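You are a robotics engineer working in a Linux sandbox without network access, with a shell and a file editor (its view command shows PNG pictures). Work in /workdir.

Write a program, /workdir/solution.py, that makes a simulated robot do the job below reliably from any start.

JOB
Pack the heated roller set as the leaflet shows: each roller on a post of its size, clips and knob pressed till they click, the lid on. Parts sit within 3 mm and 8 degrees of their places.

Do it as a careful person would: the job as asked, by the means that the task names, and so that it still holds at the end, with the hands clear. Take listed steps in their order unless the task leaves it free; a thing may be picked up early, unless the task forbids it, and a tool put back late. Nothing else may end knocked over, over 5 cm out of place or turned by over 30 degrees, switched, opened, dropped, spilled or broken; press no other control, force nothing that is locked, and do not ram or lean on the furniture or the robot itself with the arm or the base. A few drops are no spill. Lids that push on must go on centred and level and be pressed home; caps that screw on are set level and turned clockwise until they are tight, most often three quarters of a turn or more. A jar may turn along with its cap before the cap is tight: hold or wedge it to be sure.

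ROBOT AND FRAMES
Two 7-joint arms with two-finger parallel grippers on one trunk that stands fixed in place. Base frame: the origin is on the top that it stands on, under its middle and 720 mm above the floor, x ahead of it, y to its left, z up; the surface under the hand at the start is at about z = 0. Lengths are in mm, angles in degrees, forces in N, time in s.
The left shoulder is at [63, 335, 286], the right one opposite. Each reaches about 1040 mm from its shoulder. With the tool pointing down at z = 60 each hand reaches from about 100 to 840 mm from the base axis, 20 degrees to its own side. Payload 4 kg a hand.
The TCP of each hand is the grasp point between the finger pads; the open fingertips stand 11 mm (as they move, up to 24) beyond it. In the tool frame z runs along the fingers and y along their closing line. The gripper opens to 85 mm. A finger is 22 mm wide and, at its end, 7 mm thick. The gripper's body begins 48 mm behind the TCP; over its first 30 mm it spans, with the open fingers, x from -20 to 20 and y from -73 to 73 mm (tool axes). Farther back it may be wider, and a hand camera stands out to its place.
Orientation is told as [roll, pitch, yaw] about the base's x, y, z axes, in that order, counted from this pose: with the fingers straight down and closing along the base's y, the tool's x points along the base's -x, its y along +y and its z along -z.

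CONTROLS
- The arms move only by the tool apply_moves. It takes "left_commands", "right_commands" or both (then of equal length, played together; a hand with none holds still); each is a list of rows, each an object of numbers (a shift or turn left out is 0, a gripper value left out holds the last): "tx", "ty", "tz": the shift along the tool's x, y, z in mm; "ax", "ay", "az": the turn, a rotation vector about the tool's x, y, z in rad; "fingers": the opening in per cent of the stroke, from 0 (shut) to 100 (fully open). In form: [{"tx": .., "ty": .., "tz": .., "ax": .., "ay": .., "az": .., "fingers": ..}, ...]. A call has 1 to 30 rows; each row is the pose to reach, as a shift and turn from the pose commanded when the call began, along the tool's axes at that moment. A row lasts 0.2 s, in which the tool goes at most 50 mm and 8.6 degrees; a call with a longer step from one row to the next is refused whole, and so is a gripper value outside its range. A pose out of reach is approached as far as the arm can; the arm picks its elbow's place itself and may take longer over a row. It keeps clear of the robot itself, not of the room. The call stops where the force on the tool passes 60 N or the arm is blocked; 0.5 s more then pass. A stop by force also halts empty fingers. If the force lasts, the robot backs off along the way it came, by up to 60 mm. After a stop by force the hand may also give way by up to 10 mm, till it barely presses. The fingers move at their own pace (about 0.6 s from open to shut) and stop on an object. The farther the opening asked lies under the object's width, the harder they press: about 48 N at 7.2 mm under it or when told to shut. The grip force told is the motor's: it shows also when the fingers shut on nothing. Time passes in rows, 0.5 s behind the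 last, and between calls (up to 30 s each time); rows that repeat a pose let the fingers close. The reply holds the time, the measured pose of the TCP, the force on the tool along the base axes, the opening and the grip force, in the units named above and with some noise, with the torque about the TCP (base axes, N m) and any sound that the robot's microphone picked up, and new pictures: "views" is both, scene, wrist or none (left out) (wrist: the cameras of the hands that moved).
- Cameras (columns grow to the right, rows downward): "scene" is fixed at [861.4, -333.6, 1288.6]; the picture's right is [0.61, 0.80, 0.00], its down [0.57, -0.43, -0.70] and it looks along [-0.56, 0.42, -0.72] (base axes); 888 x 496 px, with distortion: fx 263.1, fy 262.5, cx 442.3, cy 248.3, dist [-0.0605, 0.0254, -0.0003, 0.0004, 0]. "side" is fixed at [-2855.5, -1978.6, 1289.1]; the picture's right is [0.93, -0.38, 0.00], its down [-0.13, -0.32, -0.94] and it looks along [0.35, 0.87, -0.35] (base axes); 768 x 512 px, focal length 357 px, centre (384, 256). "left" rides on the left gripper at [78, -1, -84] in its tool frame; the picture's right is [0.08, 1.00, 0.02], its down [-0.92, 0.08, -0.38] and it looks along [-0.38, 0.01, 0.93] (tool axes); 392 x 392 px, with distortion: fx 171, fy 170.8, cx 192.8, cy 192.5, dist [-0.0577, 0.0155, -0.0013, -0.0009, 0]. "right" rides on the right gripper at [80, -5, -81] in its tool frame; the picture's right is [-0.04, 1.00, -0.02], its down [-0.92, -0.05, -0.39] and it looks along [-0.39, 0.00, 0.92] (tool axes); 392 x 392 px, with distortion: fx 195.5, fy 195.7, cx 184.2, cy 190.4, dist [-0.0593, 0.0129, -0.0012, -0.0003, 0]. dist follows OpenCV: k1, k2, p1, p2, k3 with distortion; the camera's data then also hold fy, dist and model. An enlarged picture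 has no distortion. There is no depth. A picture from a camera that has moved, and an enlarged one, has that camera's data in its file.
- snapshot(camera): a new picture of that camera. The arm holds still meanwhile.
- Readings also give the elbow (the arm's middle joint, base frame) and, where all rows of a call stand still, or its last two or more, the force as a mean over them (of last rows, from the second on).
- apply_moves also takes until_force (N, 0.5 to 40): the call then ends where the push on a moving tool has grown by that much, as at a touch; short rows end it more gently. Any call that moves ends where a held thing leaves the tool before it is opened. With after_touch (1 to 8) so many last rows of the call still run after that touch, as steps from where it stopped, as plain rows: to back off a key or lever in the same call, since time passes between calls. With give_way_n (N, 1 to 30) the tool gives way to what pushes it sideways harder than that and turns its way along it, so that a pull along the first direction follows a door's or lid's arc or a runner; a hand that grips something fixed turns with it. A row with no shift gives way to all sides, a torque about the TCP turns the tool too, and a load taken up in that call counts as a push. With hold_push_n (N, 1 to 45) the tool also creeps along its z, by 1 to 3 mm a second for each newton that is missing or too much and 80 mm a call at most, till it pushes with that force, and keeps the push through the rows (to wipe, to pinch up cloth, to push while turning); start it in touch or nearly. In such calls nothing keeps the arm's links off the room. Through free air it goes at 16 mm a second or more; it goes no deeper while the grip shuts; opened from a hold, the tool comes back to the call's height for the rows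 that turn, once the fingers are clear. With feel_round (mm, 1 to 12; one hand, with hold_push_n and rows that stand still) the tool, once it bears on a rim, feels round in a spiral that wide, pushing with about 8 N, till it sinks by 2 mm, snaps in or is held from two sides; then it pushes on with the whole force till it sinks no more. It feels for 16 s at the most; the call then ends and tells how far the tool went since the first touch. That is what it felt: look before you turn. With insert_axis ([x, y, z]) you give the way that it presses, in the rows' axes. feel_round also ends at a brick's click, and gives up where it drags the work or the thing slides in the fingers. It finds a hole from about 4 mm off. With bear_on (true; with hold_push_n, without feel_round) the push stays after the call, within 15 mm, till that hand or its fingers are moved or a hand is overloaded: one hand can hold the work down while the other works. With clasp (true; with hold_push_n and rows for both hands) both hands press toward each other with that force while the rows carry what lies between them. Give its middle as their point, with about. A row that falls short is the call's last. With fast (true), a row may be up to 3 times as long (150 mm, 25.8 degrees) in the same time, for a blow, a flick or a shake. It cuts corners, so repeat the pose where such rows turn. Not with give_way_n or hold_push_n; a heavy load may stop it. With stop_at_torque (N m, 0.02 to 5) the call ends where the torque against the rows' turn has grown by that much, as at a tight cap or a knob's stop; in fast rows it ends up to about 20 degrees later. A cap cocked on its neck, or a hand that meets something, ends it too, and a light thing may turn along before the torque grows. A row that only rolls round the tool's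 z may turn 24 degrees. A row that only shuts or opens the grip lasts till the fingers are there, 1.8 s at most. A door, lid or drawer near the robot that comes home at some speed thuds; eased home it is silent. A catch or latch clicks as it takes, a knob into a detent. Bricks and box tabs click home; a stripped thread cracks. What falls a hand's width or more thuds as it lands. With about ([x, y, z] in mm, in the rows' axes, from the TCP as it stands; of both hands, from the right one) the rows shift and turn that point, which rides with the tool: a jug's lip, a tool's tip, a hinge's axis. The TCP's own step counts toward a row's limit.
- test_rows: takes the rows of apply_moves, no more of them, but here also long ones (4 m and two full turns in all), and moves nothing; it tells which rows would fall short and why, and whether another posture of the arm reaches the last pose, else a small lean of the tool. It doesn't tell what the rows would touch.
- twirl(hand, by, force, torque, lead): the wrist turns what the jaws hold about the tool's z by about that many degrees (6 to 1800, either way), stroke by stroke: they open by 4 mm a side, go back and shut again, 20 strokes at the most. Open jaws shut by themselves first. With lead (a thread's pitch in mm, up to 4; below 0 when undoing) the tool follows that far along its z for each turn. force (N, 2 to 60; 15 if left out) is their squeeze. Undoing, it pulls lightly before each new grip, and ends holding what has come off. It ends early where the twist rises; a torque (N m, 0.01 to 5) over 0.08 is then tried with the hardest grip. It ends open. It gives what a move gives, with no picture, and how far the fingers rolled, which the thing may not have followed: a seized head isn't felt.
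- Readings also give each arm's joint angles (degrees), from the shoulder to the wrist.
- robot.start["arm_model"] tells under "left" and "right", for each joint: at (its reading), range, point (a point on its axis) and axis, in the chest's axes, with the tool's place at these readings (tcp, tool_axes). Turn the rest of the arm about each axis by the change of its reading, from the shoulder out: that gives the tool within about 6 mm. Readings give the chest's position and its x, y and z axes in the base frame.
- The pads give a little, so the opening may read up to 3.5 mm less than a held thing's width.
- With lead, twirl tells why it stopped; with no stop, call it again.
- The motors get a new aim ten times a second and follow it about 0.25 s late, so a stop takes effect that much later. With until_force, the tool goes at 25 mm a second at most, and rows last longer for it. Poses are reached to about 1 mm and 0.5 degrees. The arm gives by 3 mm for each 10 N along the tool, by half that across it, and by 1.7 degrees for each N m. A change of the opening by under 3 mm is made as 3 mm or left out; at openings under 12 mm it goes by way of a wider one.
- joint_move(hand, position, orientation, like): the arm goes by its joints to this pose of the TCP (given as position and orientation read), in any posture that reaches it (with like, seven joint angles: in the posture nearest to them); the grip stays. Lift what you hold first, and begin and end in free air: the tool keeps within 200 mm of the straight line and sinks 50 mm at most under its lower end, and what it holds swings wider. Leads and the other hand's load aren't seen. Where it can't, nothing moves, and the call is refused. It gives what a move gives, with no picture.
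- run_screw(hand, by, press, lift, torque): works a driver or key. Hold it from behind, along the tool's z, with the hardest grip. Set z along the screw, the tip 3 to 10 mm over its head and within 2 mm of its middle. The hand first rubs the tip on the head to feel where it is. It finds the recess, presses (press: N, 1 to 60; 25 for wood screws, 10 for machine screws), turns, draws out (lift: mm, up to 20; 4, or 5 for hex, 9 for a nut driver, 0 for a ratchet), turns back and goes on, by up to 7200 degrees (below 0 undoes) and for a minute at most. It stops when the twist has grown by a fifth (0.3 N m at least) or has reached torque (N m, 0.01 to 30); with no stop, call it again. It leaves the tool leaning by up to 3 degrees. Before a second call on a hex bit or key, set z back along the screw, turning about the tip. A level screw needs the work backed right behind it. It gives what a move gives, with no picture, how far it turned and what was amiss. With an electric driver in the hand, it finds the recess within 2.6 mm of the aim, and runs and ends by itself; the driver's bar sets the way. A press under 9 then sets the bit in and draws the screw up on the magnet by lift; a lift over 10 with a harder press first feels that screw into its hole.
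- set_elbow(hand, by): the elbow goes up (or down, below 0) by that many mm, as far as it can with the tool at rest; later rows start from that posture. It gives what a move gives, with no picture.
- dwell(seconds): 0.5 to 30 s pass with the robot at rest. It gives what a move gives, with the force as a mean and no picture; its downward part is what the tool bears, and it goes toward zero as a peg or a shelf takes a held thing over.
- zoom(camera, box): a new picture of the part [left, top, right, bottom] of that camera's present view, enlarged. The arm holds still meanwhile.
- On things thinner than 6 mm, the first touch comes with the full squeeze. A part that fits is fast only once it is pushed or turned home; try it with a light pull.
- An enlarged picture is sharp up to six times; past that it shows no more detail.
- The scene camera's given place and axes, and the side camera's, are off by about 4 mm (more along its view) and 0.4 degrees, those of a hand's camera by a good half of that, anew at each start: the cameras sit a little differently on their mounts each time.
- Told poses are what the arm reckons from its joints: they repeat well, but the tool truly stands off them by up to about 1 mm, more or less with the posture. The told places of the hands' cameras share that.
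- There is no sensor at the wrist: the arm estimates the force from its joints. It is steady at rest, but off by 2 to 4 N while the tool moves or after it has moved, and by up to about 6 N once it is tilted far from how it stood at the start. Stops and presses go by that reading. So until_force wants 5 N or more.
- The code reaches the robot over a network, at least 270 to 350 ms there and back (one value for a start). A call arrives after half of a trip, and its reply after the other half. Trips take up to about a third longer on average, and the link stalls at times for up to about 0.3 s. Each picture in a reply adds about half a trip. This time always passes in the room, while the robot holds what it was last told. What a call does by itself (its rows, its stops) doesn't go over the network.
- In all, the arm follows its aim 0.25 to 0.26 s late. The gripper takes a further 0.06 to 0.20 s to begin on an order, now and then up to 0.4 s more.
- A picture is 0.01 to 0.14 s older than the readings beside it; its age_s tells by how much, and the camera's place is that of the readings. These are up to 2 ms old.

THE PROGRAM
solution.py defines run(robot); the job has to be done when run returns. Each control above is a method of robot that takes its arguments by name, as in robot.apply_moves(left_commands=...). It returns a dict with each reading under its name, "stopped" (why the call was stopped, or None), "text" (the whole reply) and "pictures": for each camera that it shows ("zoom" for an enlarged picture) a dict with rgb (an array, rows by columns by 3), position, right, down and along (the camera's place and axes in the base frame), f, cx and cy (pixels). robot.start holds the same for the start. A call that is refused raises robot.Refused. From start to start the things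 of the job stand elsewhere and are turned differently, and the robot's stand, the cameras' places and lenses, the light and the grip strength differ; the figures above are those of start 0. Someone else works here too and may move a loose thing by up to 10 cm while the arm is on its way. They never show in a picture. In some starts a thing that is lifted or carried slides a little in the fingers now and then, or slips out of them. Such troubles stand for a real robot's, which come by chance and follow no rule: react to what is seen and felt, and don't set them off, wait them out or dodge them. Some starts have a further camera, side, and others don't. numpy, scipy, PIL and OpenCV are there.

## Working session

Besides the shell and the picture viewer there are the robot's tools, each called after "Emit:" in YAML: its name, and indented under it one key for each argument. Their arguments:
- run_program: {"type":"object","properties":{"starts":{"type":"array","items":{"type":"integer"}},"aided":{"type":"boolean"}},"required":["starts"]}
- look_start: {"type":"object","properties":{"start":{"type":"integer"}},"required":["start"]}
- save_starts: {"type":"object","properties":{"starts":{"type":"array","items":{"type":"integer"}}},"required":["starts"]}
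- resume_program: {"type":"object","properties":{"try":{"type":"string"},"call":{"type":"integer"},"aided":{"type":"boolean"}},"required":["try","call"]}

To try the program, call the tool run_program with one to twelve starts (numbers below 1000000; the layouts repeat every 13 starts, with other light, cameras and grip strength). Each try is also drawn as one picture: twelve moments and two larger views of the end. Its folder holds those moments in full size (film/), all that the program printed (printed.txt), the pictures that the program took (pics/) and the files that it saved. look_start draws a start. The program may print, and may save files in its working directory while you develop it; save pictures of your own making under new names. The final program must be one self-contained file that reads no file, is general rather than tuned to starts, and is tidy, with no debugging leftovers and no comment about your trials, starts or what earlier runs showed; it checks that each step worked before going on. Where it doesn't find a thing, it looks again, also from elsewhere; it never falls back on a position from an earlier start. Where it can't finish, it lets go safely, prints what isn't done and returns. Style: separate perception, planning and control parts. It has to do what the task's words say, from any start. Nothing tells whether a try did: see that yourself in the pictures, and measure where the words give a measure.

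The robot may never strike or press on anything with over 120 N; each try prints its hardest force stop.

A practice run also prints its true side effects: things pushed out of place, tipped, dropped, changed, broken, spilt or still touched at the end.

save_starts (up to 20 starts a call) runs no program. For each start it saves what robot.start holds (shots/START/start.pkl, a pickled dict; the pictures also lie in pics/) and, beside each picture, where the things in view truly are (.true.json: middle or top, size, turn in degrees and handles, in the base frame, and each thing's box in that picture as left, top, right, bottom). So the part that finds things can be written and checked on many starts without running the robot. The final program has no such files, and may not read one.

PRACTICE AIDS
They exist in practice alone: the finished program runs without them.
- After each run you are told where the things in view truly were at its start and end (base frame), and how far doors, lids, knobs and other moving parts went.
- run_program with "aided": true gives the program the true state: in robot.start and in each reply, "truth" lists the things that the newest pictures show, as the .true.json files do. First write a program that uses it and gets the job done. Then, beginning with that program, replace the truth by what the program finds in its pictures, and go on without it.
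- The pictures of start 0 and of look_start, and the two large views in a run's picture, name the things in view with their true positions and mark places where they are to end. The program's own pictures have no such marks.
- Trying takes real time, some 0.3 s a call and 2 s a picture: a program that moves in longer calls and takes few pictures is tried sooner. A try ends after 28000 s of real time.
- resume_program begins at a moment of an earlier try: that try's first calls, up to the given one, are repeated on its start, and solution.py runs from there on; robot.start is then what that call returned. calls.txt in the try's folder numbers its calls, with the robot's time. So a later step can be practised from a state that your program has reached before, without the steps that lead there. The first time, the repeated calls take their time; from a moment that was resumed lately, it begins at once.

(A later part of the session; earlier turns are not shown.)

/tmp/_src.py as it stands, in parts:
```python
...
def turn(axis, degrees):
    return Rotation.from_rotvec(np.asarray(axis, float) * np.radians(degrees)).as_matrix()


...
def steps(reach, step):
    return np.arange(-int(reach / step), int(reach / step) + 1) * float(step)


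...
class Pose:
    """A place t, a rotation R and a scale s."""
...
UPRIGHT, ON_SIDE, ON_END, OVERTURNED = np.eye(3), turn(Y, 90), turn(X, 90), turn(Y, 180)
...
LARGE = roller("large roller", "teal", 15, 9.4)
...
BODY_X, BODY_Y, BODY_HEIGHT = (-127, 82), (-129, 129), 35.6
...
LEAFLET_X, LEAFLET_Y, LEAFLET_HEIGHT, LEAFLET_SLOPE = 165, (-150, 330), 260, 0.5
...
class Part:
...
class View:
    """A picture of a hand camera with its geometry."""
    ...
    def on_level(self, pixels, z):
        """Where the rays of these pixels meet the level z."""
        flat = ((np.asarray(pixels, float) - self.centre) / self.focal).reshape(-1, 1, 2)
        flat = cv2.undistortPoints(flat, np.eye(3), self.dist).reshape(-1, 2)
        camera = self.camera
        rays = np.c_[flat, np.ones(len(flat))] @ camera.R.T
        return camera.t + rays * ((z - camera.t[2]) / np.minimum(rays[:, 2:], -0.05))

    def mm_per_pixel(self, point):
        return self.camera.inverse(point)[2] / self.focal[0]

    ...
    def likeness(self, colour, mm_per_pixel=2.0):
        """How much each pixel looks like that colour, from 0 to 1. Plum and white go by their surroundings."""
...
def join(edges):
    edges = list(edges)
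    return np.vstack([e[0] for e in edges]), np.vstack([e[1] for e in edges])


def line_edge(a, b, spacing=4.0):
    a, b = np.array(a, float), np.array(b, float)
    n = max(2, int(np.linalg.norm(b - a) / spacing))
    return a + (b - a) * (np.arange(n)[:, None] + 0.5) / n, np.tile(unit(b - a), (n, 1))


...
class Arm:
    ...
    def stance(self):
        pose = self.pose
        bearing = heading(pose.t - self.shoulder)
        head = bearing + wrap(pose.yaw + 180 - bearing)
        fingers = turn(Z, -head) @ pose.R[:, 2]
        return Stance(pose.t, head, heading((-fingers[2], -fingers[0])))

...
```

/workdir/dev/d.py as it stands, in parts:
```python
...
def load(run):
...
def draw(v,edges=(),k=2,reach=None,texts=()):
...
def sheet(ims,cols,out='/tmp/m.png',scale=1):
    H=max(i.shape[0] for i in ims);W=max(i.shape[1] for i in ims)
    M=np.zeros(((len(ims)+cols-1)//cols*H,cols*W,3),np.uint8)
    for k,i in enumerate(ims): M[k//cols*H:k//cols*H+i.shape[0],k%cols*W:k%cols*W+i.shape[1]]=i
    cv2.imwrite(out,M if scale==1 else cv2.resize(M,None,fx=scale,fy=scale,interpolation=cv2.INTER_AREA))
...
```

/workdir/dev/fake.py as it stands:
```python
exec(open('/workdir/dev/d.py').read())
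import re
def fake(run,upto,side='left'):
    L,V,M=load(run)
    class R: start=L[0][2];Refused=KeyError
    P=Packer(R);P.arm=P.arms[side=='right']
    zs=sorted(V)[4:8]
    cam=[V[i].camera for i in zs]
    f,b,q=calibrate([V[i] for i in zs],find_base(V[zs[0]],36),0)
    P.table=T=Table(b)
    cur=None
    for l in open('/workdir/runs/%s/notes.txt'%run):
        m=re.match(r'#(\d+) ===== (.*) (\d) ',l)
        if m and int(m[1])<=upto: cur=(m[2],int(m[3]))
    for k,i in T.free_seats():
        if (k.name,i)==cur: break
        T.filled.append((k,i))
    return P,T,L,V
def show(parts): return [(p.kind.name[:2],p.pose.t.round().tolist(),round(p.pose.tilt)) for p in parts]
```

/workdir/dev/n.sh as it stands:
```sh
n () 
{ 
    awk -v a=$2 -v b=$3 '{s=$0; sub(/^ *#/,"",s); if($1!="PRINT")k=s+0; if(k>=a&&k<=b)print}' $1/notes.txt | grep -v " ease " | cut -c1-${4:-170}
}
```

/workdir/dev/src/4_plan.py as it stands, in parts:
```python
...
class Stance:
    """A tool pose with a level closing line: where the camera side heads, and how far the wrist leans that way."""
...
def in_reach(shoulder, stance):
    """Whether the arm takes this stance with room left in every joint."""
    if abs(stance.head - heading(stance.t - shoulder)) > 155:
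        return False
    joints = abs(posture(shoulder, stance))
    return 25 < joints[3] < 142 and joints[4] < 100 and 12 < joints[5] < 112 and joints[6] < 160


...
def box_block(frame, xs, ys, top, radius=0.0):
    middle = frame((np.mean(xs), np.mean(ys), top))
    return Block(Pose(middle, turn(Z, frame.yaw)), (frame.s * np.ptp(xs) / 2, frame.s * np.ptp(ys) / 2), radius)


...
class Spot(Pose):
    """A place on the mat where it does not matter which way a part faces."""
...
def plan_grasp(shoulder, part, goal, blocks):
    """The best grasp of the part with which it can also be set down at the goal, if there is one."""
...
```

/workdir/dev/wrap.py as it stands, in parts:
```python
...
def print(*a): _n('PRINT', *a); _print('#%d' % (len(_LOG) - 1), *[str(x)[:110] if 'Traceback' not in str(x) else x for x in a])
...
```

```bash
cd /workdir/runs && . ../dev/n.sh; n 014_start2 48 242 170 | grep -E "=====|aside|stray|take|PRINT|survey" ; echo ...;  n 014_start8 321 518 170| grep -E "=====|aside|stray|take|PRINT" | head -30
```

```text
#48 ===== jumbo roller 1 106.7
#54 survey ju ju ju la la la la sm sm sm sm
#58 take jumbo roller [325.59 456.39  36.02] [-0.02  0.    0.02] 0.0 0.0 0.785 grasp -60.0 0 14.92 | vs truth [0.59 0.39 1.02] 174.0 0
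#70 ===== jumbo roller 2 142.7
#72 survey ju ju la la la la sm sm sm sm
#76 take jumbo roller [297.27 357.12  35.95] [-0.01 -0.01 -0.47] -0.0 0.0 0.745 grasp 0.0 8 14.68 | vs truth [0.27 0.12 0.95] -168.0 0
#88 ===== jumbo roller 3 172.0
#90 survey ju la la la la sm sm sm sm
#94 take jumbo roller [216.87 439.81  35.68] [-0.07  0.06 -0.03] 0.0 0.0 0.9 grasp 30.0 16 13.24 | vs truth [-0.13  0.81  0.68] 169.0 0
PRINT Setback with the jumbo roller: DROP row 16
#98 ===== jumbo roller 3 191.3
#104 survey ju_ la la la la sm sm sm sm_
#110 stray jumbo roller [260.66 380.84  23.18] [ 0.84 -0.54 -0.  ] 0.921 0.575 | vs truth [-0.34 -0.16  0.18] -123.0 90
#110 aside jumbo roller [260.66 380.84  23.18] 89.945 [315.25 -36.5   25.62] 90.0
#112 take jumbo roller [260.9  380.81  21.99] [ 0.24 -0.03 -1.19] -32.677 89.945 0.45 grasp 57.379 24 5.593 | vs truth [-0.1  -0.19 -1.01] -123.0 90
#121 ===== jumbo roller 3 235.7
#124 survey ju_ kn cl cl cl cl la la la la sm sm sm sm_ li
#130 stray jumbo roller [288.17 -37.96  23.67] [0. 1. 0.] 0.928 0.783 | vs truth [ 0.17 -0.96  0.67] 0.0 90
#130 aside jumbo roller [288.17 -37.96  23.67] 89.978 [292.93 -19.13  25.64] 90.0
#132 take jumbo roller [288.19 -38.1   23.64] [ 0.02 -0.14 -0.03] 89.915 89.978 0.735 grasp 89.99 0 13.475 | vs truth [ 0.19 -1.1   0.64] 0.0 90
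#142 ===== jumbo roller 3 285.5
#144 survey ju_ kn cl cl cl cl la la la la sm sm sm sm_ li
#150 stray jumbo roller [292.89 -19.19  23.18] [-0. -1.  0.] 0.917 0.705 | vs truth [-0.11 -0.19  0.18] 180.0 90
#150 aside jumbo roller [292.89 -19.19  23.18] 89.869 [292.93 -19.13  25.65] 90.0
#152 take jumbo roller [292.82 -19.13  23.48] [-0.07  0.06  0.3 ] -90.312 89.869 0.705 grasp 89.748 0 12.981 | vs truth [-0.18 -0.13  0.48] 180.0 90
#162 ===== jumbo roller 3 330.8
#164 survey ju_ kn cl cl cl cl la la la la sm sm sm sm_ li
#170 stray jumbo roller [293.08 -19.12  23.78] [-0.01  1.   -0.  ] 0.915 0.742 | vs truth [ 0.08 -0.12  0.78] 0.0 90
#170 aside jumbo roller [293.08 -19.12  23.78] 89.966 [292.93 -19.13  25.65] 90.0
#172 take jumbo roller [292.98 -19.21  22.89] [-0.11 -0.09 -0.88] -269.53 89.966 0.742 grasp -89.678 0 13.583 | vs truth [-0.02 -0.21 -0.11] 0.0 90
#182 ===== jumbo roller 3 375.4
#184 survey ju_ kn cl cl cl cl la la la la sm sm sm sm_ li
#190 stray jumbo roller [292.51 -18.03  23.19] [ 0.01 -1.    0.  ] 0.918 0.755 | vs truth [ 0.51 -0.03  0.19] -180.0 90
#190 aside jumbo roller [292.51 -18.03  23.19] 89.914 [292.93 -19.13  25.65] 90.0
#192 take jumbo roller [292.46 -18.2   22.98] [-0.05 -0.17 -0.21] -89.802 89.914 0.76 grasp -89.709 0 12.991 | vs truth [ 0.46 -0.2  -0.02] -180.0 90
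#202 ===== jumbo roller 3 420.3
#205 survey ju_ kn cl cl cl cl la la la la sm sm sm sm_ li
#211 stray jumbo roller [292.29 -19.2   23.81] [-0.  1. -0.] 0.92 0.795 | vs truth [ 0.29 -0.2   0.81] 0.0 90
#211 aside jumbo roller [292.29 -19.2   23.81] 89.995 [292.93 -19.13  25.66] 90.0
#213 take jumbo roller [292.35 -19.28  22.67] [ 0.06 -0.08 -1.14] -269.58 89.995 0.625 grasp -89.714 0 13.615 | vs truth [ 0.35 -0.28 -0.33] 0.0 90
#223 ===== jumbo roller 3 466.2
#225 survey ju_ kn cl cl cl cl la la la la sm sm sm sm_ li
#231 stray jumbo roller [293.25 -19.15  23.53] [0.01 1.   0.  ] 0.912 0.705 | vs truth [ 0.25 -0.15  0.53] 179.0 90
#231 aside jumbo roller [293.25 -19.15  23.53] 89.879 [292.93 -19.13  25.63] 90.0
#233 take jumbo roller [293.18 -19.18  23.09] [-0.08 -0.04 -0.44] 89.285 89.879 0.725 grasp 89.439 0 13.339 | vs truth [ 0.18 -0.18  0.09] 179.0 90
PRINT GAVE UP jumbo roller
...
PRINT Setback with the small roller: DROP row 9
#321 ===== small roller 2 604.6
#332 stray small roller [339.02 406.48  12.99] [-0.82 -0.57 -0.  ] 0.919 0.552 | vs truth [ 0.02 -0.52 -0.01] -56.0 90
#332 aside small roller [339.02 406.48  12.99] 89.85 [420.73 478.46  33.63] 0.0
#334 take small roller [339.08 406.08  13.75] [ 0.05 -0.4   0.76] -145.407 89.85 0.592 grasp 34.427 40 8.356 | vs truth [ 0.08 -0.92  0.75] -56.0 90
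#344 ===== small roller 2 647.4
#351 take small roller [420.55 478.5   32.89] [-0.03  0.09 -0.7 ] 0.0 0.0 0.79 grasp 0.0 0 16.0 | vs truth [-0.45 -0.5  -0.11] 177.0 180
#363 ===== small roller 3 680.0
#372 stray small roller [298.06 389.68  13.76] [ 0.25 -0.97  0.  ] 0.928 0.65 | vs truth [ 0.06 -0.32  0.76] 15.0 90
#372 aside small roller [298.06 389.68  13.76] 89.769 [290.81 398.95  15.13] 90.0
#374 take small roller [298.28 389.79  13.23] [ 0.22  0.1  -0.53] -75.108 89.769 0.608 grasp 14.564 8 12.855 | vs truth [ 0.28 -0.21  0.23] 15.0 90
#383 ===== small roller 3 719.3
#391 stray small roller [296.15 399.82  13.31] [-0.01  1.   -0.  ] 0.936 0.675 | vs truth [ 0.15 -0.18  0.31] 1.0 90
#391 aside small roller [296.15 399.82  13.31] 89.934 [290.81 398.95  15.13] 90.0
#393 take small roller [296.32 399.74  13.22] [ 0.17 -0.08 -0.09] -269.224 89.934 0.617 grasp 0.46 8 12.589 | vs truth [ 0.32 -0.26  0.22] 1.0 90
#402 ===== small roller 3 755.6
#410 stray small roller [296.09 398.71  13.41] [-0. -1.  0.] 0.928 0.558 | vs truth [ 0.09 -0.29  0.41] 0.0 90
#410 aside small roller [296.09 398.71  13.41] 89.857 [290.81 398.95  15.12] 90.0
#412 take small roller [296.42 398.74  13.25] [ 0.33  0.03 -0.16] -89.67 89.857 0.633 grasp -0.015 8 12.688 | vs truth [ 0.42 -0.26  0.25] 0.0 90
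#421 ===== small roller 3 792.0
#429 stray small roller [295.28 398.8   13.77] [-0.01 -1.    0.  ] 0.927 0.6 | vs truth [ 0.28 -0.2   0.77] 0.0 90
#429 aside small roller [295.28 398.8   13.77] 89.903 [290.81 398.95  15.12] 90.0
#431 take small roller [295.51 398.89  13.12] [ 0.24  0.1  -0.65] -90.221 89.903 0.625 grasp -0.698 8 13.032 | vs truth [ 0.51 -0.11  0.12] 0.0 90
#440 ===== small roller 3 827.0
#449 stray small roller [296.22 399.12  13.8 ] [-0.  1. -0.] 0.921 0.683 | vs truth [ 0.22 -0.88  0.8 ] 0.0 90
#449 aside small roller [296.22 399.12  13.8 ] 89.876 [290.81 398.95  15.12] 90.0
#451 take small roller [296.41 399.02  13.24] [ 0.19 -0.1  -0.56] -269.391 89.876 0.617 grasp 0.241 8 13.037 | vs truth [ 0.41 -0.98  0.24] 0.0 90
#460 ===== small roller 3 863.0
#468 stray small roller [296.28 399.43  13.35] [ 0.01 -1.    0.  ] 0.929 0.367 | vs truth [ 0.28 -0.57  0.35] 0.0 90
#468 aside small roller [296.28 399.43  13.35] 89.876 [290.81 398.95  15.1 ] 90.0
```

```bash
cd /workdir/runs && for r in 0*; do f=$r/notes.txt; [ -f $f ] || f=$r/printed.txt; echo "$r: grips $(grep -c gripped $f) ; $(awk '/gripped/{g++} /left the tool/&&!/PRINT/&&!/Setback/{match($0,/row [0-9]+/); printf "slip at grip %d %s %s; ", g, $2, substr($0,RSTART,RLENGTH)} /has moved/{printf "moved after grip %d; ", g}' $f)"; done
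```

```text
002_start1: grips  ; 
003_start0: grips 0 ; 
004_start0: grips 0 ; 
005_start0: grips 0 ; 
006_start0: grips 0 ; 
007_start11: grips 0 ; 
007_start12: grips 0 ; 
007_start2: grips 0 ; 
009_start11: grips 7 ; 
010_start11: grips 0 ; 
011_start11: grips 21 ; slip at grip 7 258s row 5; slip at grip 7 stopped row 5; moved after grip 7; slip at grip 20 821s row 5; slip at grip 20 stopped row 5; 
011_start2: grips 15 ; 
011_start5: grips 15 ; moved after grip 3; 
012_start1: grips 20 ; 
012_start11: grips 21 ; slip at grip 8 305s row 11; 
012_start3: grips 4 ; slip at grip 3 141s row 8; 
012_start4: grips 4 ; slip at grip 3 138s row 7; 
012_start6: grips 19 ; 
012_start7: grips 20 ; 
013_start11: grips 19 ; 
013_start3: grips 19 ; slip at grip 1 80s row 19; 
013_start4: grips 18 ; moved after grip 1; 
013_start7: grips 19 ; 
014_start0: grips 26 ; 
014_start2: grips 37 ; slip at grip 27 1484s row 21; 
014_start5: grips 27 ; moved after grip 25; 
014_start8: grips 43 ; moved after grip 42; moved after grip 42; grep: 002_start1/printed.txt: No such file or directory
awk: fatal: cannot open file `002_start1/printed.txt' for reading: No such file or directory
```

```bash
cd /workdir/dev && cat > /tmp/a.py <<'EOF'
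exec(open('/workdir/dev/d.py').read())
# map: from where can a lying roller be stood up (reach only)
sh=np.array([63,335,286.])
floor=[box_block(Pose(),(-2000,2000),(-2000,2000),5)]
for r in (220,260,300,340,380,420,460,500,550,600):
    row=[]
    for a in range(0,180,15):
        p=sh*(1,1,0)+(r,0,5+14)
        part=Part(LARGE,Pose(p,turn(Z,a)@ON_SIDE))
        g=plan_grasp(sh,part,Spot(p+16*Z),floor)
        row.append('%4d'%g.stance.lean if g else '   .')
    print(r,''.join(row))
for lean in (-65,-50,-45,37,45,53,65):
    print(lean,[ (r,len([h for h in steps(180,10) if in_reach(sh,Stance(sh*(1,1,0)+(r,0,40),h,lean)) and in_reach(sh,Stance(sh*(1,1,0)+(r,0,130),h,lean))])) for r in (220,260,300,340,380,420,500,600)])
EOF
time python /tmp/a.py; python - <<'EOF'
import pickle
L=pickle.load(open('/workdir/runs/014_start0/log.pkl','rb'))
print(L[0][2]['arm_model']['left']['range'])
EOF
```

```text
220    .   .   .   .   .   .   .   .   .   .   .   .
260    .   .   .   .   .   .   .   .   .   .   .   .
300    .   .   .   .   .   .   .   .   .   .   .   .
340    .   .   .   . -37 -37 -37 -37 -37   .   .   .
380   40  40  40  40 -45 -45 -45 -45 -45  40  40  40
420   40  40  40  40 -45 -45 -45 -45 -45  40  40  40
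460   40  40  40  40  40 -45 -45 -45  40  40  40  40
500   25  25  40  40 -45 -45 -45 -45 -45  40  40   .
550   25  25  25 -45  40  40  40  40  40 -45   .   .
600    .   . -37 -45 -45  40  40  40 -45 -45 -37   .
-65 [(220, 0), (260, 0), (300, 0), (340, 0), (380, 0), (420, 8), (500, 8), (600, 10)]
-50 [(220, 0), (260, 0), (300, 0), (340, 0), (380, 6), (420, 12), (500, 16), (600, 12)]
-45 [(220, 0), (260, 0), (300, 0), (340, 0), (380, 8), (420, 14), (500, 20), (600, 16)]
37 [(220, 21), (260, 23), (300, 25), (340, 25), (380, 27), (420, 27), (500, 29), (600, 20)]
45 [(220, 21), (260, 23), (300, 25), (340, 27), (380, 27), (420, 27), (500, 20), (600, 16)]
53 [(220, 23), (260, 23), (300, 25), (340, 27), (380, 27), (420, 22), (500, 16), (600, 12)]
65 [(220, 23), (260, 25), (300, 25), (340, 22), (380, 20), (420, 18), (500, 14), (600, 12)]
[[-175.0, 175.0], [-126.0, 126.0], [-175.0, 175.0], [2.0, 145.0], [-175.0, 175.0], [-117.0, 117.0], [-175.0, 175.0]]
real	0m9.788s
user	0m9.716s
sys	0m0.094s
```

```bash
cd /workdir && python - <<'EOF'
import json,glob,numpy as np
names={}
for s in range(13):
    T={}
    for f in glob.glob('shots/%d/pics/*.true.json'%s):
        d=json.load(open(f))
        for t in (d if isinstance(d,list) else d.get('things',d)):
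            T[t['name']]=t
    if s==0: print(list(T))
    for n in T:
        if 'leaf' in n or 'base' in n or 'mat' in n: print(s,{k:v for k,v in T[n].items() if k!='box'})
EOF
ls runs/014_start2/film | head -20
```

```text
['jumbo heated roller', 'large heated roller', 'small heated roller', 'roller set lid', 'butterfly clip']
00_0s.png
01_61s.png
02_141s.png
03_225s.png
04_372s.png
05_717s.png
06_884s.png
07_1212s.png
08_1491s.png
09_1834s.png
10_2505s.png
11_2667s.png
```

View /workdir/runs/014_start2/film.png

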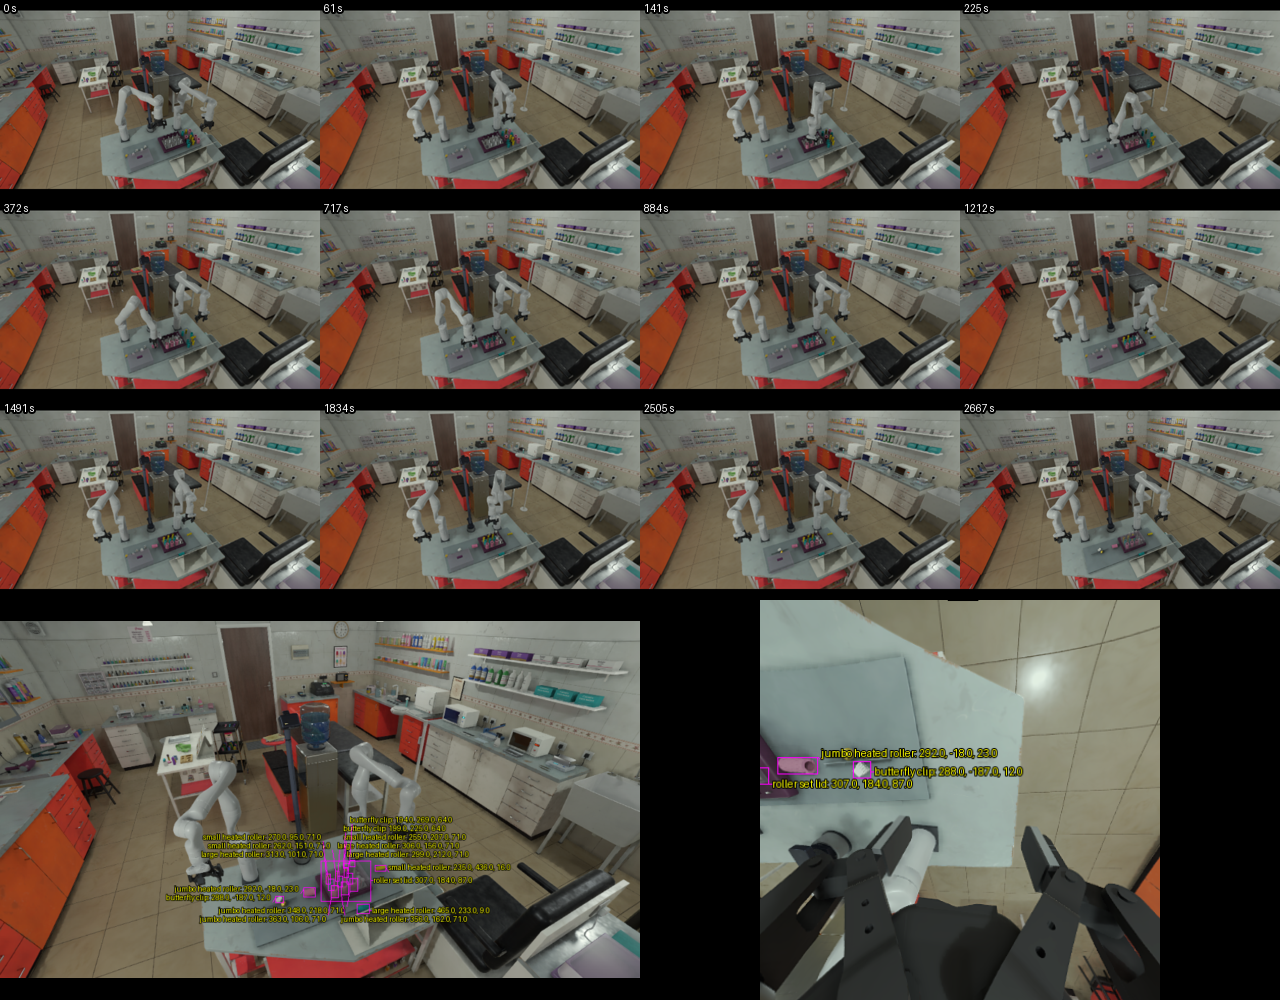

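```bash
cd /workdir/dev && cat > /tmp/a.py <<'EOF'
exec(open('/workdir/dev/fake.py').read())
ims=[]
for run in ('014_start2','014_start0','013_start11'):
    P,T,L,V=fake(run,30,'left')
    _,_,M=load(run)
    st=L[0][2];p=dict(st['pictures']['left']);p['rgb']=cv2.imdecode(p['rgb'],1)
    vs=[View(p,M['left'],85)]+[V[i] for i in sorted(V) if V[i].kind=='snapshot'][:2]
    print(run,T.layout.t,T.layout.yaw)
    for v in vs:
        c=[(LEAFLET_X,LEAFLET_Y[0],-BODY_HEIGHT),(LEAFLET_X,LEAFLET_Y[1],-BODY_HEIGHT),(LEAFLET_X+130,LEAFLET_Y[1],260-BODY_HEIGHT),(LEAFLET_X+130,LEAFLET_Y[0],260-BODY_HEIGHT)]
        c=T.layout(c)
        ims.append(draw(v,[join(line_edge(c[i-1],c[i],8) for i in range(4))],k=1.5))
sheet(ims,3,scale=0.85)
EOF
python /tmp/a.py
```

```text
014_start2 [307.81 184.28  42.26] 7.124960552510231
014_start0 [378.28 162.9   48.52] 2.300105388956183
013_start11 [301.95 132.38  46.14] -1.569571547116098
```

View /tmp/m.png

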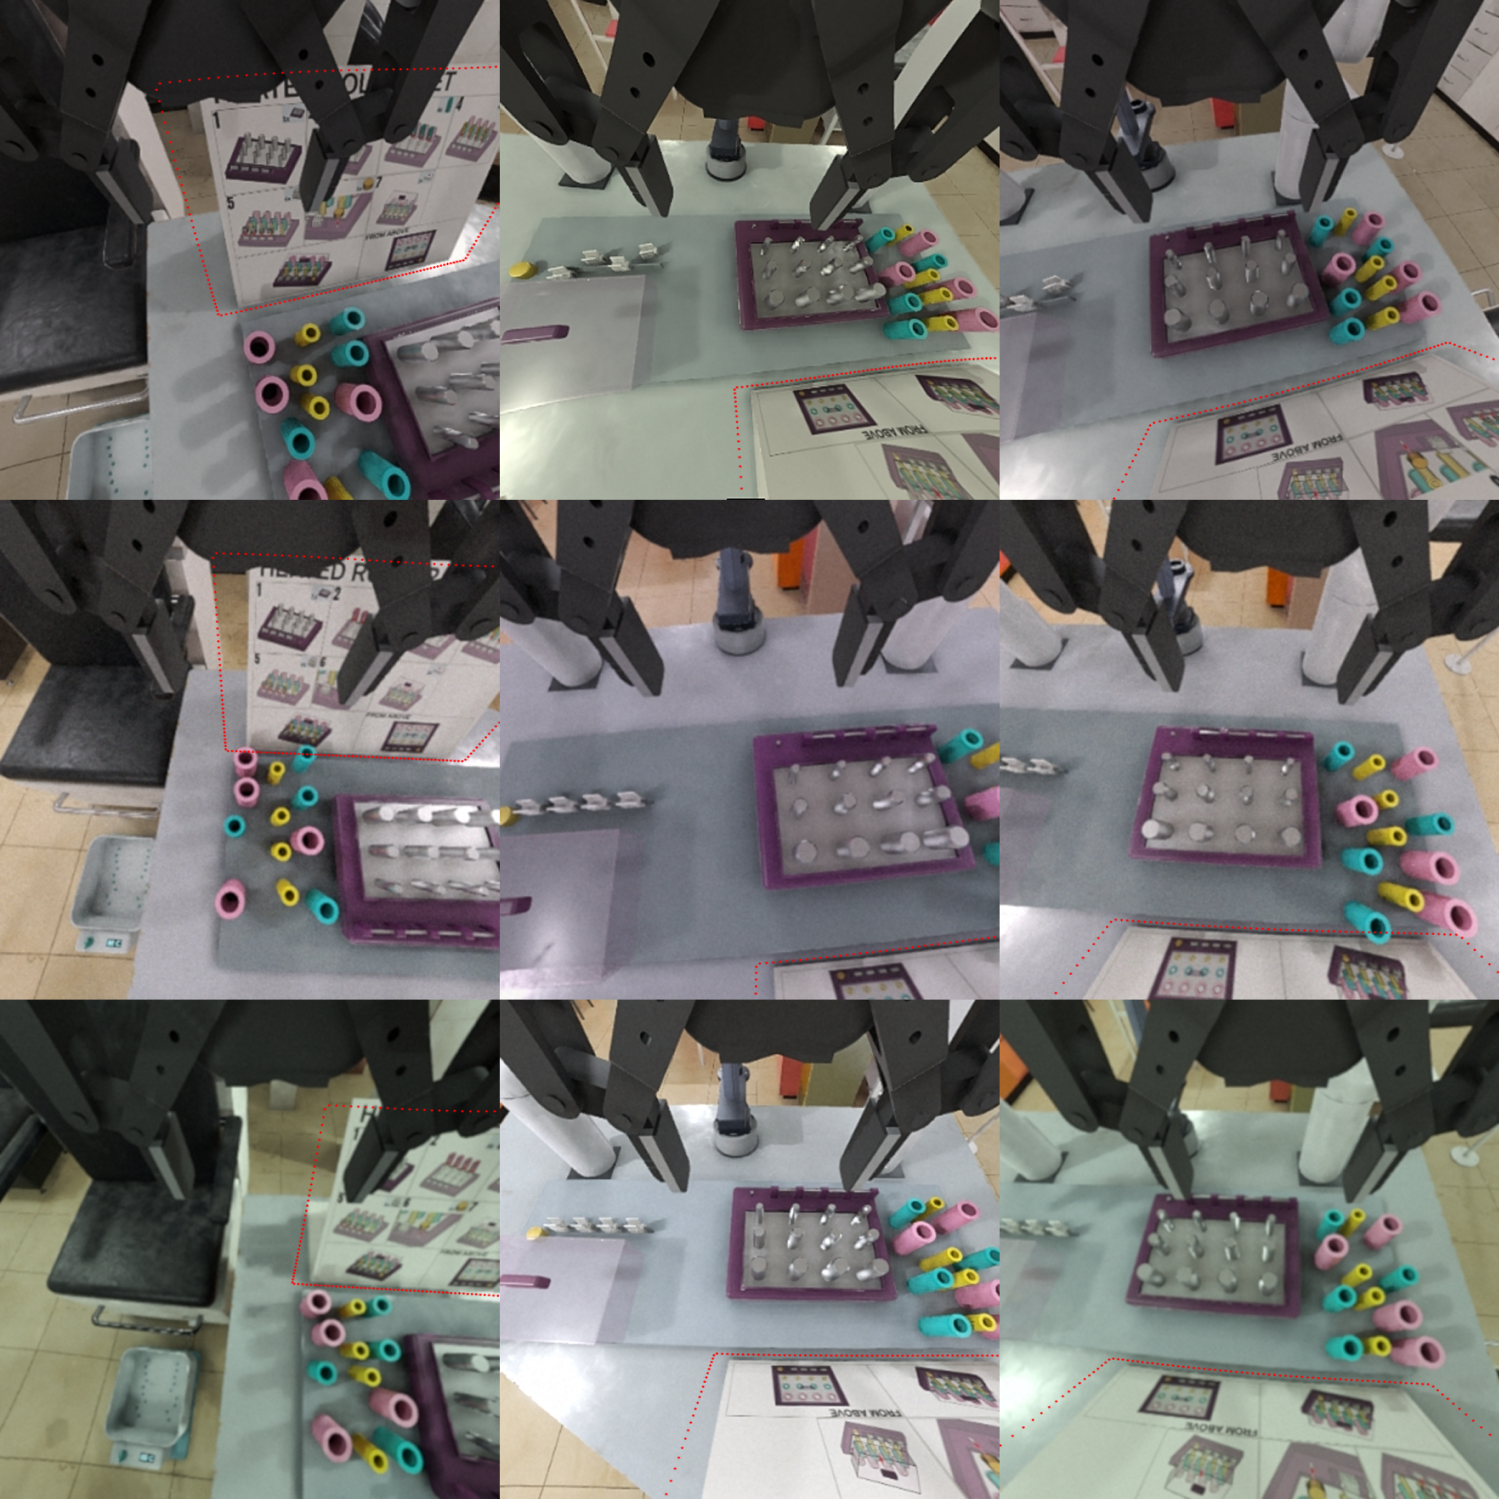

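```bash
cd /workdir/runs && . ../dev/n.sh; F="=====|aside|stray|take|PRINT|survey|socket"; n 014_start0 527 646 150 | grep -E "$F" ; echo ...;  n 014_start2 853 949 150| grep -E "$F"; echo ...; n 014_start5 398 513 150| grep -E "$F"; echo ...; n 014_start8 583 690 150| grep -E "$F"
```

```text
#527 ===== clip 2 1057.6
#534 survey ju_ kn cl li
#546 stray clip [396.47  68.67  45.79] [-0.98 -0.05  0.19] 0.555 0.294
#549 survey ju_ kn cl li
#555 stray clip [432.85 233.54  68.06] [-0.05  0.85 -0.53] 0.448 0.303
#563 survey ju_ kn cl li
#569 stray clip [426.2  247.96  87.6 ] [ 0.98 -0.18  0.03] 0.504 0.351
#575 stray clip [350.49  77.66  43.67] [-0.44  0.9   0.01] 0.562 0.176
#577 survey ju_ kn cl li
#592 survey kn cl ju_ li
#600 survey ju_ cl kn li
#616 take clip [ 352.05 -252.21   33.6 ] [-0.05  0.03 -1.02] 2.293 0.0 0.967 grasp 2.239 0 13.445 | vs truth [ 0.05  0.79 -0.4 ] -88.0 0
#631 ===== clip 3 1222.2
#633 survey ju_ kn li
#636 survey ju_ kn li
#638 survey ju_ kn li
#641 survey ju_ kn li
#644 survey kn ju_ li
#646 survey ju_ kn li
PRINT Setback with the clip: no loose clip is to be seen
#646 ===== clip 3 1250.3
...
PRINT Setback with the clip: DROP row 8
#853 ===== clip 1 1659.6
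#860 survey ju_ kn cl cl cl_ sm_ li
#864 take clip [ 278.41 -121.86   23.03] [-0.06  0.16 -0.24] 19.058 0.0 0.967 grasp 19.074 0 13.186 | vs truth [0.41 0.14 1.03] 109.0 0
#879 ===== clip 2 1705.5
#881 survey ju_ kn cl cl_ sm_ li
#885 take clip [ 334.74 -257.56   22.16] [-0.17  0.49 -0.85] 16.949 0.0 0.711 grasp 16.943 0 10.223
#900 ===== clip 3 1741.5
#902 survey ju_ kn cl_ sm_ li
#908 stray clip [ 288.65 -187.82   16.35] [ 0.64 -0.75 -0.13] 0.512 0.401 | vs truth [ 0.65 -0.82  4.35] 40.0 85
PRINT Setback with the clip: the clip is not where it seemed to be
#908 ===== clip 3 1755.2
#915 survey ju_ kn cl_ sm_ li
#921 stray clip [331.51  96.67  42.56] [-0.41  0.84 -0.35] 0.472 0.157
#927 stray clip [291.93  86.87  30.45] [-0.13  0.58 -0.8 ] 0.457 0.268
#930 survey sm_ ju_ kn cl_ li
#936 stray clip [283.11 273.47  50.18] [-0.98 -0.11 -0.15] 0.341 0.059
#942 stray clip [332.09  93.88  32.02] [-0.15  0.58 -0.8 ] 0.675 0.279
#949 stray clip [329.11  83.24 -40.77] [-0.71 -0.52  0.47] 0.3 0.092
PRINT Setback with the clip: the clip is not where it seemed to be
#949 ===== clip 3 1830.0
...
#398 ===== clip 1 761.5
#407 survey kn cl cl li
#419 stray clip [393.76  78.65  40.54] [-0.35  0.65 -0.67] 0.49 0.198
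#422 survey kn cl cl li
#434 stray clip [354.65 258.41  61.07] [ 0.08 -1.   -0.04] 0.303 0.114 | vs truth [ -7.35   6.41 -14.93] -176.0 0
#436 survey kn cl cl li
#448 stray clip [348.55 142.35  76.43] [-0.26  0.51 -0.82] 0.421 0.053 | vs truth [21.55  5.35  0.43] 173.0 0
#451 survey cl_ kn cl cl li
#455 take clip [ 340.36 -226.09   27.16] [-0.03 -0.01 -0.56] 0.357 0.0 0.805 grasp -89.647 0 11.898 | vs truth [ 0.36 -0.09  0.16] 90.0 0
#469 ===== clip 2 898.5
#471 survey kn cl li
#475 take clip [ 359.62 -182.77   31.55] [-0.03 -0.11 -0.69] 3.072 0.0 0.941 grasp 3.047 0 13.411 | vs truth [0.62 0.23 0.55] 93.0 0
#495 ===== clip 3 951.0
#498 survey kn li
#501 survey kn li
#504 survey kn li
#507 survey cl_ kn li
PRINT Setback with the clip: the clip is not where it seemed to be
#513 ===== clip 3 991.2
...
PRINT Setback with the clip: DROP row 13
#583 ===== clip 2 1085.6
#590 survey kn cl cl_ sm_ li
#594 take clip [ 393.21 -230.98   19.19] [-0.08  0.21 -1.19] 0.538 0.0 0.94 grasp 0.467 0 13.396
#609 ===== clip 3 1133.7
#611 survey kn cl_ sm_ li
#617 stray clip [304.01 -18.86  10.09] [-0.97 -0.22  0.07] 0.862 0.644 | vs truth [ 0.01 -0.86  0.09] -77.0 85
#617 aside clip [304.01 -18.86  10.09] 86.202 [311.62 -22.43  12.18] 90.0
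#619 take clip [304.   -18.92   9.87] [-0.   -0.06 -0.22] -167.106 86.202 0.891 grasp 12.722 0 13.539 | vs truth [ 0.   -0.92 -0.13] -77.0 85
PRINT Setback with the clip: DROP row 6
#623 ===== clip 3 1158.7
#630 survey kn cl_ sm_ li
#636 stray clip [303.9  -14.12  10.35] [-0.97 -0.23  0.09] 0.858 0.931 | vs truth [-0.1  -0.12  0.35] -77.0 85
#636 aside clip [303.9  -14.12  10.35] 84.96 [311.62 -22.43  12.18] 90.0
#638 take clip [303.87 -13.96   9.8 ] [-0.03  0.16 -0.54] -166.661 84.96 0.952 grasp 13.195 0 13.459 | vs truth [-0.13  0.04 -0.2 ] -77.0 85
#647 ===== clip 3 1209.0
#649 survey kn cl_ sm_ li
#655 stray clip [311.72 -22.44   9.95] [-0.    1.    0.07] 0.854 0.732 | vs truth [-0.28 -0.44 -0.05] -180.0 85
#655 aside clip [311.72 -22.44   9.95] 85.836 [311.62 -22.43  12.18] 90.0
#657 take clip [311.66 -22.62   9.62] [-0.06 -0.18 -0.33] -89.861 85.836 0.969 grasp -89.822 0 12.592 | vs truth [-0.34 -0.62 -0.38] -180.0 85
#667 ===== clip 3 1251.1
#669 survey kn cl_ sm_ li
#675 stray clip [310.77 -21.71   9.55] [0.   1.   0.07] 0.853 0.758 | vs truth [-0.23  0.29 -0.45] 180.0 85
#675 aside clip [310.77 -21.71   9.55] 86.046 [311.62 -22.43  12.18] 90.0
#677 take clip [310.77 -21.88   9.8 ] [-0.   -0.17  0.25] -90.085 86.046 0.933 grasp -0.059 0 12.665 | vs truth [-0.23  0.12 -0.2 ] 180.0 85
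#686 ===== clip 3 1287.9
#688 survey kn cl_ sm_ li
```

```bash
cd /workdir/dev && cat > /tmp/a.py <<'EOF'
exec(open('/workdir/dev/fake.py').read())
ims=[]
for run,idx in (('014_start0',(549,563)),('014_start5',(436,)),('014_start2',(904,906,908))):
    L,V,M=load(run)
    for i in idx:
        v=V[i]
        c=v.mm_per_pixel(v.on_level(v.size/2,45 if v.kind=='snapshot' else 12)[0])
        k=392/v.size[0]
        im=draw(v,k=k,texts=['%s %d %s'%(run,i,v.size)]); 
        lk=cv2.resize(v.likeness('white',c),im.shape[1::-1])
        m=np.dstack([lk*255]*3).astype(np.uint8)[::-1,::-1]
        ims.append(np.hstack([im,m]))
sheet(ims,2)
EOF
python /tmp/a.py
```

```text
(no output)
```

View /tmp/m.png

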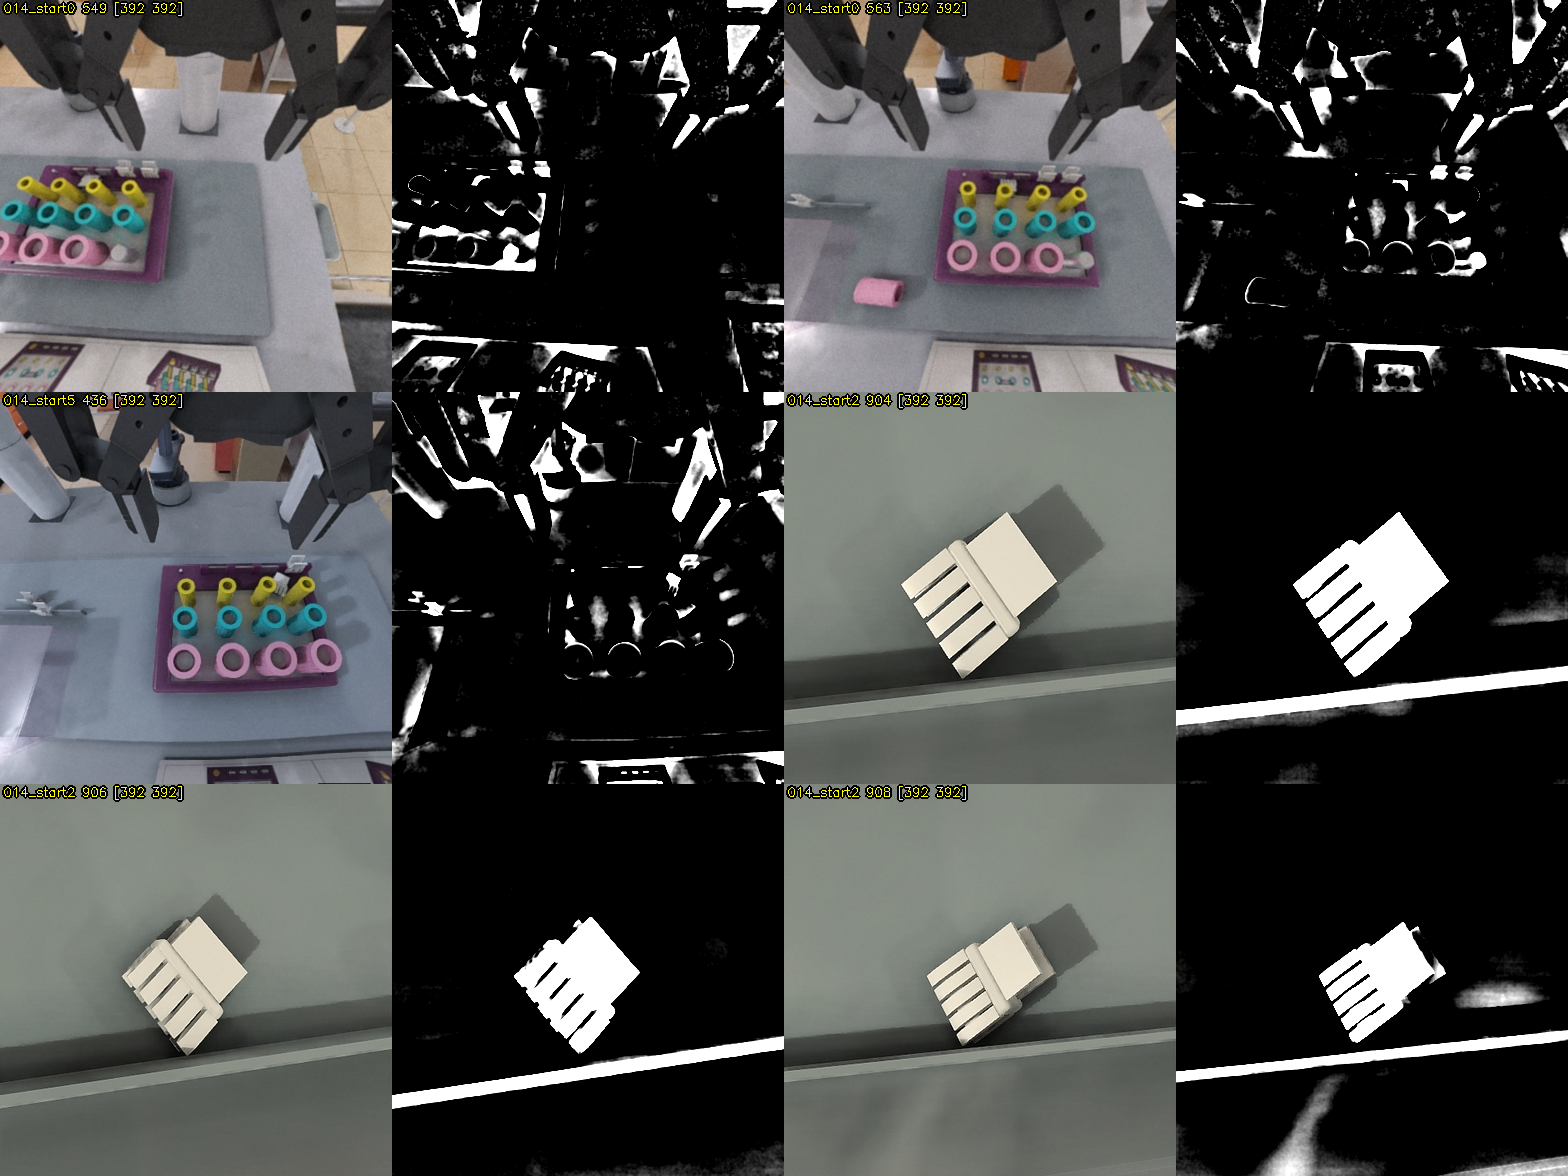

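```bash
cd /workdir/runs && . ../dev/n.sh; F="=====|aside|stray|take|PRINT|socket|gripped|held|fits"; n 014_start2 1245 1280 150 | grep -E "$F" ; echo ...;  n 014_start5 991 1086 150| grep -E "$F"; echo ...; n 014_start0 1171 1232 150| grep -E "$F"; echo ...; n 014_start8 774 918 150| grep -E "$F"; cd ../dev; cat > /tmp/a.py <<'EOF'
exec(open('/workdir/dev/fake.py').read())
ims=[]
for run,idx in (('014_start2',(1275,)),('014_start0',(1226,1228)),('014_start5',(1090,1023,1041)),('014_start8',(828,832))):
    L,V,M=load(run)
    for i in idx:
        i=min(V,key=lambda j:abs(j-i));v=V[i]
        ims.append(draw(v,k=1,texts=['%s %d'%(run,i)]))
sheet(ims,4)
EOF
python /tmp/a.py
```

```text
PRINT Setback with the knob: DROP row 11
#1245 ===== knob 0 2350.7
#1254 aside lid [ 428.05 -197.03   85.36] 0.0 [ 476.5  -197.74   87.06] 0.0
#1256 take lid [ 428.04 -196.9    85.2 ] [-0.02  0.14 -0.15] 7.844 0.0 0.95 grasp -82.192 0 14.019 | vs truth [ 0.04  0.1  -0.3 ] 98.0 0
#1259 gripped 0.1 34.4 [-2.3 -1.2  0.8]
PRINT Setback with the knob: DROP row 8
#1260 ===== knob 0 2386.9
#1269 socket 0.111 1.0
#1273 stray knob [ 327.77 -167.72   19.47] [-0.62 -0.79  0.01] 0.913 0.783
#1273 socket 0.635 -1.0
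#1275 socket 0.107 1.0
#1279 stray knob [ 327.75 -167.82   20.01] [-0.61 -0.79  0.  ] 0.919 0.892
#1279 socket 0.793 -1.0
PRINT Setback with the knob: there is no room to move the knob
#1279 ===== knob 0 2416.9
...
PRINT Setback with the knob: DROP row 9
#991 ===== knob 0 1846.5
#1000 aside lid [ 477.61 -221.02   88.19] 0.0 [ 518.58 -141.12   91.46] 0.0
#1002 take lid [ 478.16 -220.77   89.53] [0.55 0.25 1.34] 4.793 0.0 0.758 grasp -85.36 0 13.95 | vs truth [ 0.16  0.23 -0.97] 94.0 0
#1005 gripped 0.2 32.5 [0.6 0.6 4. ]
PRINT Setback with the knob: DROP row 4
#1006 ===== knob 0 1881.8
#1015 socket 0.01 1.0
#1017 take knob [ 391.68 -332.79   18.26] [ 0.34 -0.44  6.39] -0.0 0.0 0.683 grasp 10.0 0 12.21
#1020 gripped -0.473 31.4 [ 1.1 -0.5  1.3]
#1022 held [ 0.02 -0.62 -0.96] [-0.01 -0.    0.01] 0.975
PRINT Setback with the knob: the base is not where it was
#1023 ===== knob 0 1914.8
#1039 socket 0.001 1.0
#1041 take knob [311.75 -55.71  12.56] [-0.01 -0.   -0.18] 0.0 0.0 0.0 grasp 0.0 0 15.64
PRINT Setback with the knob: the knob has moved
#1041 ===== knob 0 1958.5
#1050 socket 0.003 1.0
#1052 take knob [ 318.1  -154.45   18.17] [ 0.21 -0.39  5.77] -0.0 0.0 0.742 grasp 0.0 0 15.64
#1055 gripped -0.473 30.1 [ 0.9 -2.2  2.5]
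#1057 held [0.03 0.04 0.05] [ 0.    0.01 -0.  ] 0.976
#1060 held [ 0.07 -0.28  0.09] [ 0.02  0.03 -0.01] 0.951
   #1062 2011s the right tool went since the first touch: [-1.8, 0.1, -8.8] | stopped in row 4 (right hand): it sank and bears again, or is held from 
#1076 fits? knob [-0.51  0.46 -1.64] 0.0 0.0 -1.644
#1076 ===== lid 0 2036.8
#1082 take lid [ 480.08 -221.57   88.73] [ 0.27 -0.04  0.62] 4.791 0.0 0.828 grasp -85.325 0 13.951 | vs truth [ 0.08  0.43 -1.77] 95.0 0
#1085 gripped 0.2 37.4 [ 1.7 -1.8  2.6]
PRINT Setback with the lid: DROP row 18
#1086 ===== lid 0 2058.4
...
PRINT Setback with the knob: DROP row 5
#1171 ===== knob 0 2103.7
#1181 socket 0.011 1.0
#1183 take knob [ 361.32 -354.12   19.82] [-0.07  0.01  0.89] 0.0 0.0 0.967 grasp 60.0 -8 8.118
#1186 gripped -0.373 47.4 [2.6 0.7 1.8]
#1188 held [-0.06 -0.17 -0.1 ] [-0.04 -0.03 -0.  ] 0.988
#1191 held [-0.05 -0.21 -0.08] [ 0.01 -0.04  0.02] 0.94
#1203 fits? knob [ 0.5   0.45 -0.9 ] 0.0 0.0 -0.898
#1203 ===== lid 0 2167.9
#1209 take lid [ 471.81 -247.56   90.55] [0.51 0.25 0.01] 2.42 0.0 0.667 grasp -87.5 0 13.896 | vs truth [-0.19  0.44 -0.95] 92.0 0
#1212 gripped 0.3 43.0 [ 1.4 -0.5  0.1]
PRINT Setback with the lid: DROP row 21
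#1213 ===== lid 0 2190.5
#1226 stray lid [493.15 -54.38  45.11] [-0.61 -0.15  0.77] 0.647 0.358 | vs truth [ 2.15 -0.38 16.11] -180.0 90
#1232 stray lid [493.45 -52.25  44.13] [-0.85  0.08  0.52] 0.685 0.299 | vs truth [ 2.45  1.75 15.13] -180.0 90
PRINT Setback with the lid: there is no room to move the lid
#1232 ===== lid 0 2229.8
...
PRINT Setback with the knob: DROP row 18
#774 ===== knob 0 1461.5
#784 socket -0.0 1.0
#786 take knob [378.17 -44.94  11.11] [-0.   -0.01  0.61] 0.0 0.0 0.933 grasp -10.0 0 15.52
#789 gripped -0.473 31.2 [ 2.3 -1.5  2.8]
#791 held [-0.02 -0.13 -0.02] [ 0.01 -0.    0.  ] 0.975
#794 held [ 0.06 -0.39  0.57] [0.02 0.04 0.  ] 0.926
   #796 1504s the right tool went since the first touch: [-1.3, 0.8, -8.8] | stopped in row 4 (right hand): it sank and bears again, or is held from t
#811 fits? knob [-0.6  0.8 -0. ] 0.0 0.0 -0.0
#811 ===== lid 0 1528.8
#817 take lid [ 489.56 -175.57   81.46] [0.15 0.24 0.57] 8.256 0.0 0.817 grasp -81.927 0 14.041 | vs truth [-0.44  0.43 -1.04] 98.0 0
#820 gripped 0.2 32.0 [0.3 1.  1.5]
PRINT Setback with the lid: DROP row 14
#821 ===== lid 0 1548.2
#832 take lid [463.1   -8.77 100.48] [ 1.51 -0.93  6.74] 13.177 0.0 0.25 grasp -76.536 0 14.101 | vs truth [ 1.1  -6.77 -3.02] 101.0 11
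PRINT Setback with the lid: the lid has moved
#832 ===== lid 0 1569.9
#845 stray lid [463.01  -4.91 108.83] [ 0.09 -0.3   0.95] 0.614 0.161 | vs truth [ 1.01 -2.91  5.33] 101.0 11
PRINT Setback with the lid: the lid is not where it seemed to be
#845 ===== lid 0 1594.1
#856 take lid [462.96  -8.54 100.18] [ 1.67 -1.15  7.29] 13.215 0.0 0.263 grasp -76.544 0 14.101 | vs truth [ 0.96 -6.54 -3.32] 101.0 11
PRINT Setback with the lid: the lid has moved
#856 ===== lid 0 1618.6
#875 stray lid [424.63 102.79  43.41] [-0.27 -0.15  0.95] 0.235 0.156
#884 stray lid [407.36 232.39 146.08] [ 0.69  0.2  -0.7 ] 0.352 0.0
#890 stray lid [412.76 209.58 127.96] [-0.89 -0.31  0.33] 0.321 0.27
#898 stray lid [462.55  -8.45 102.76] [ 0.04 -0.2   0.98] 0.65 0.801 | vs truth [ 0.55 -6.45 -0.74] 101.0 11
#900 take lid [463.06  -8.39 103.32] [0.51 0.06 0.57] -169.069 11.716 0.408 grasp -78.767 0 13.371 | vs truth [ 1.06 -6.39 -0.18] 101.0 11
#903 gripped 0.128 32.2 [ 0.4 -0.7  0.5]
#905 held [-0.37 -0.15  0.51] [-0.04  0.79 -0.14] 0.753 | vs truth [-0.56  0.55 -0.09] 99.0 1
#908 held [ 0.2  -0.12 -0.31] [ 0.16  0.02 -0.32] 0.793 | vs truth [-0.38 -0.12  0.39] 98.0 0
#912 held [ 0.14 -0.21  0.34] [ 0.08 -0.33  0.09] 0.793 | vs truth [-0.2  -0.17  0.08] 98.0 0
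#912 fits? lid [-0.13 -0.05  1.62] 0.179 -0.104 2.021
#915 fits? lid [-0.01 -0.02 -1.16] 0.138 -0.22 -0.832
PRINT left ['small roller', 'clip']
```

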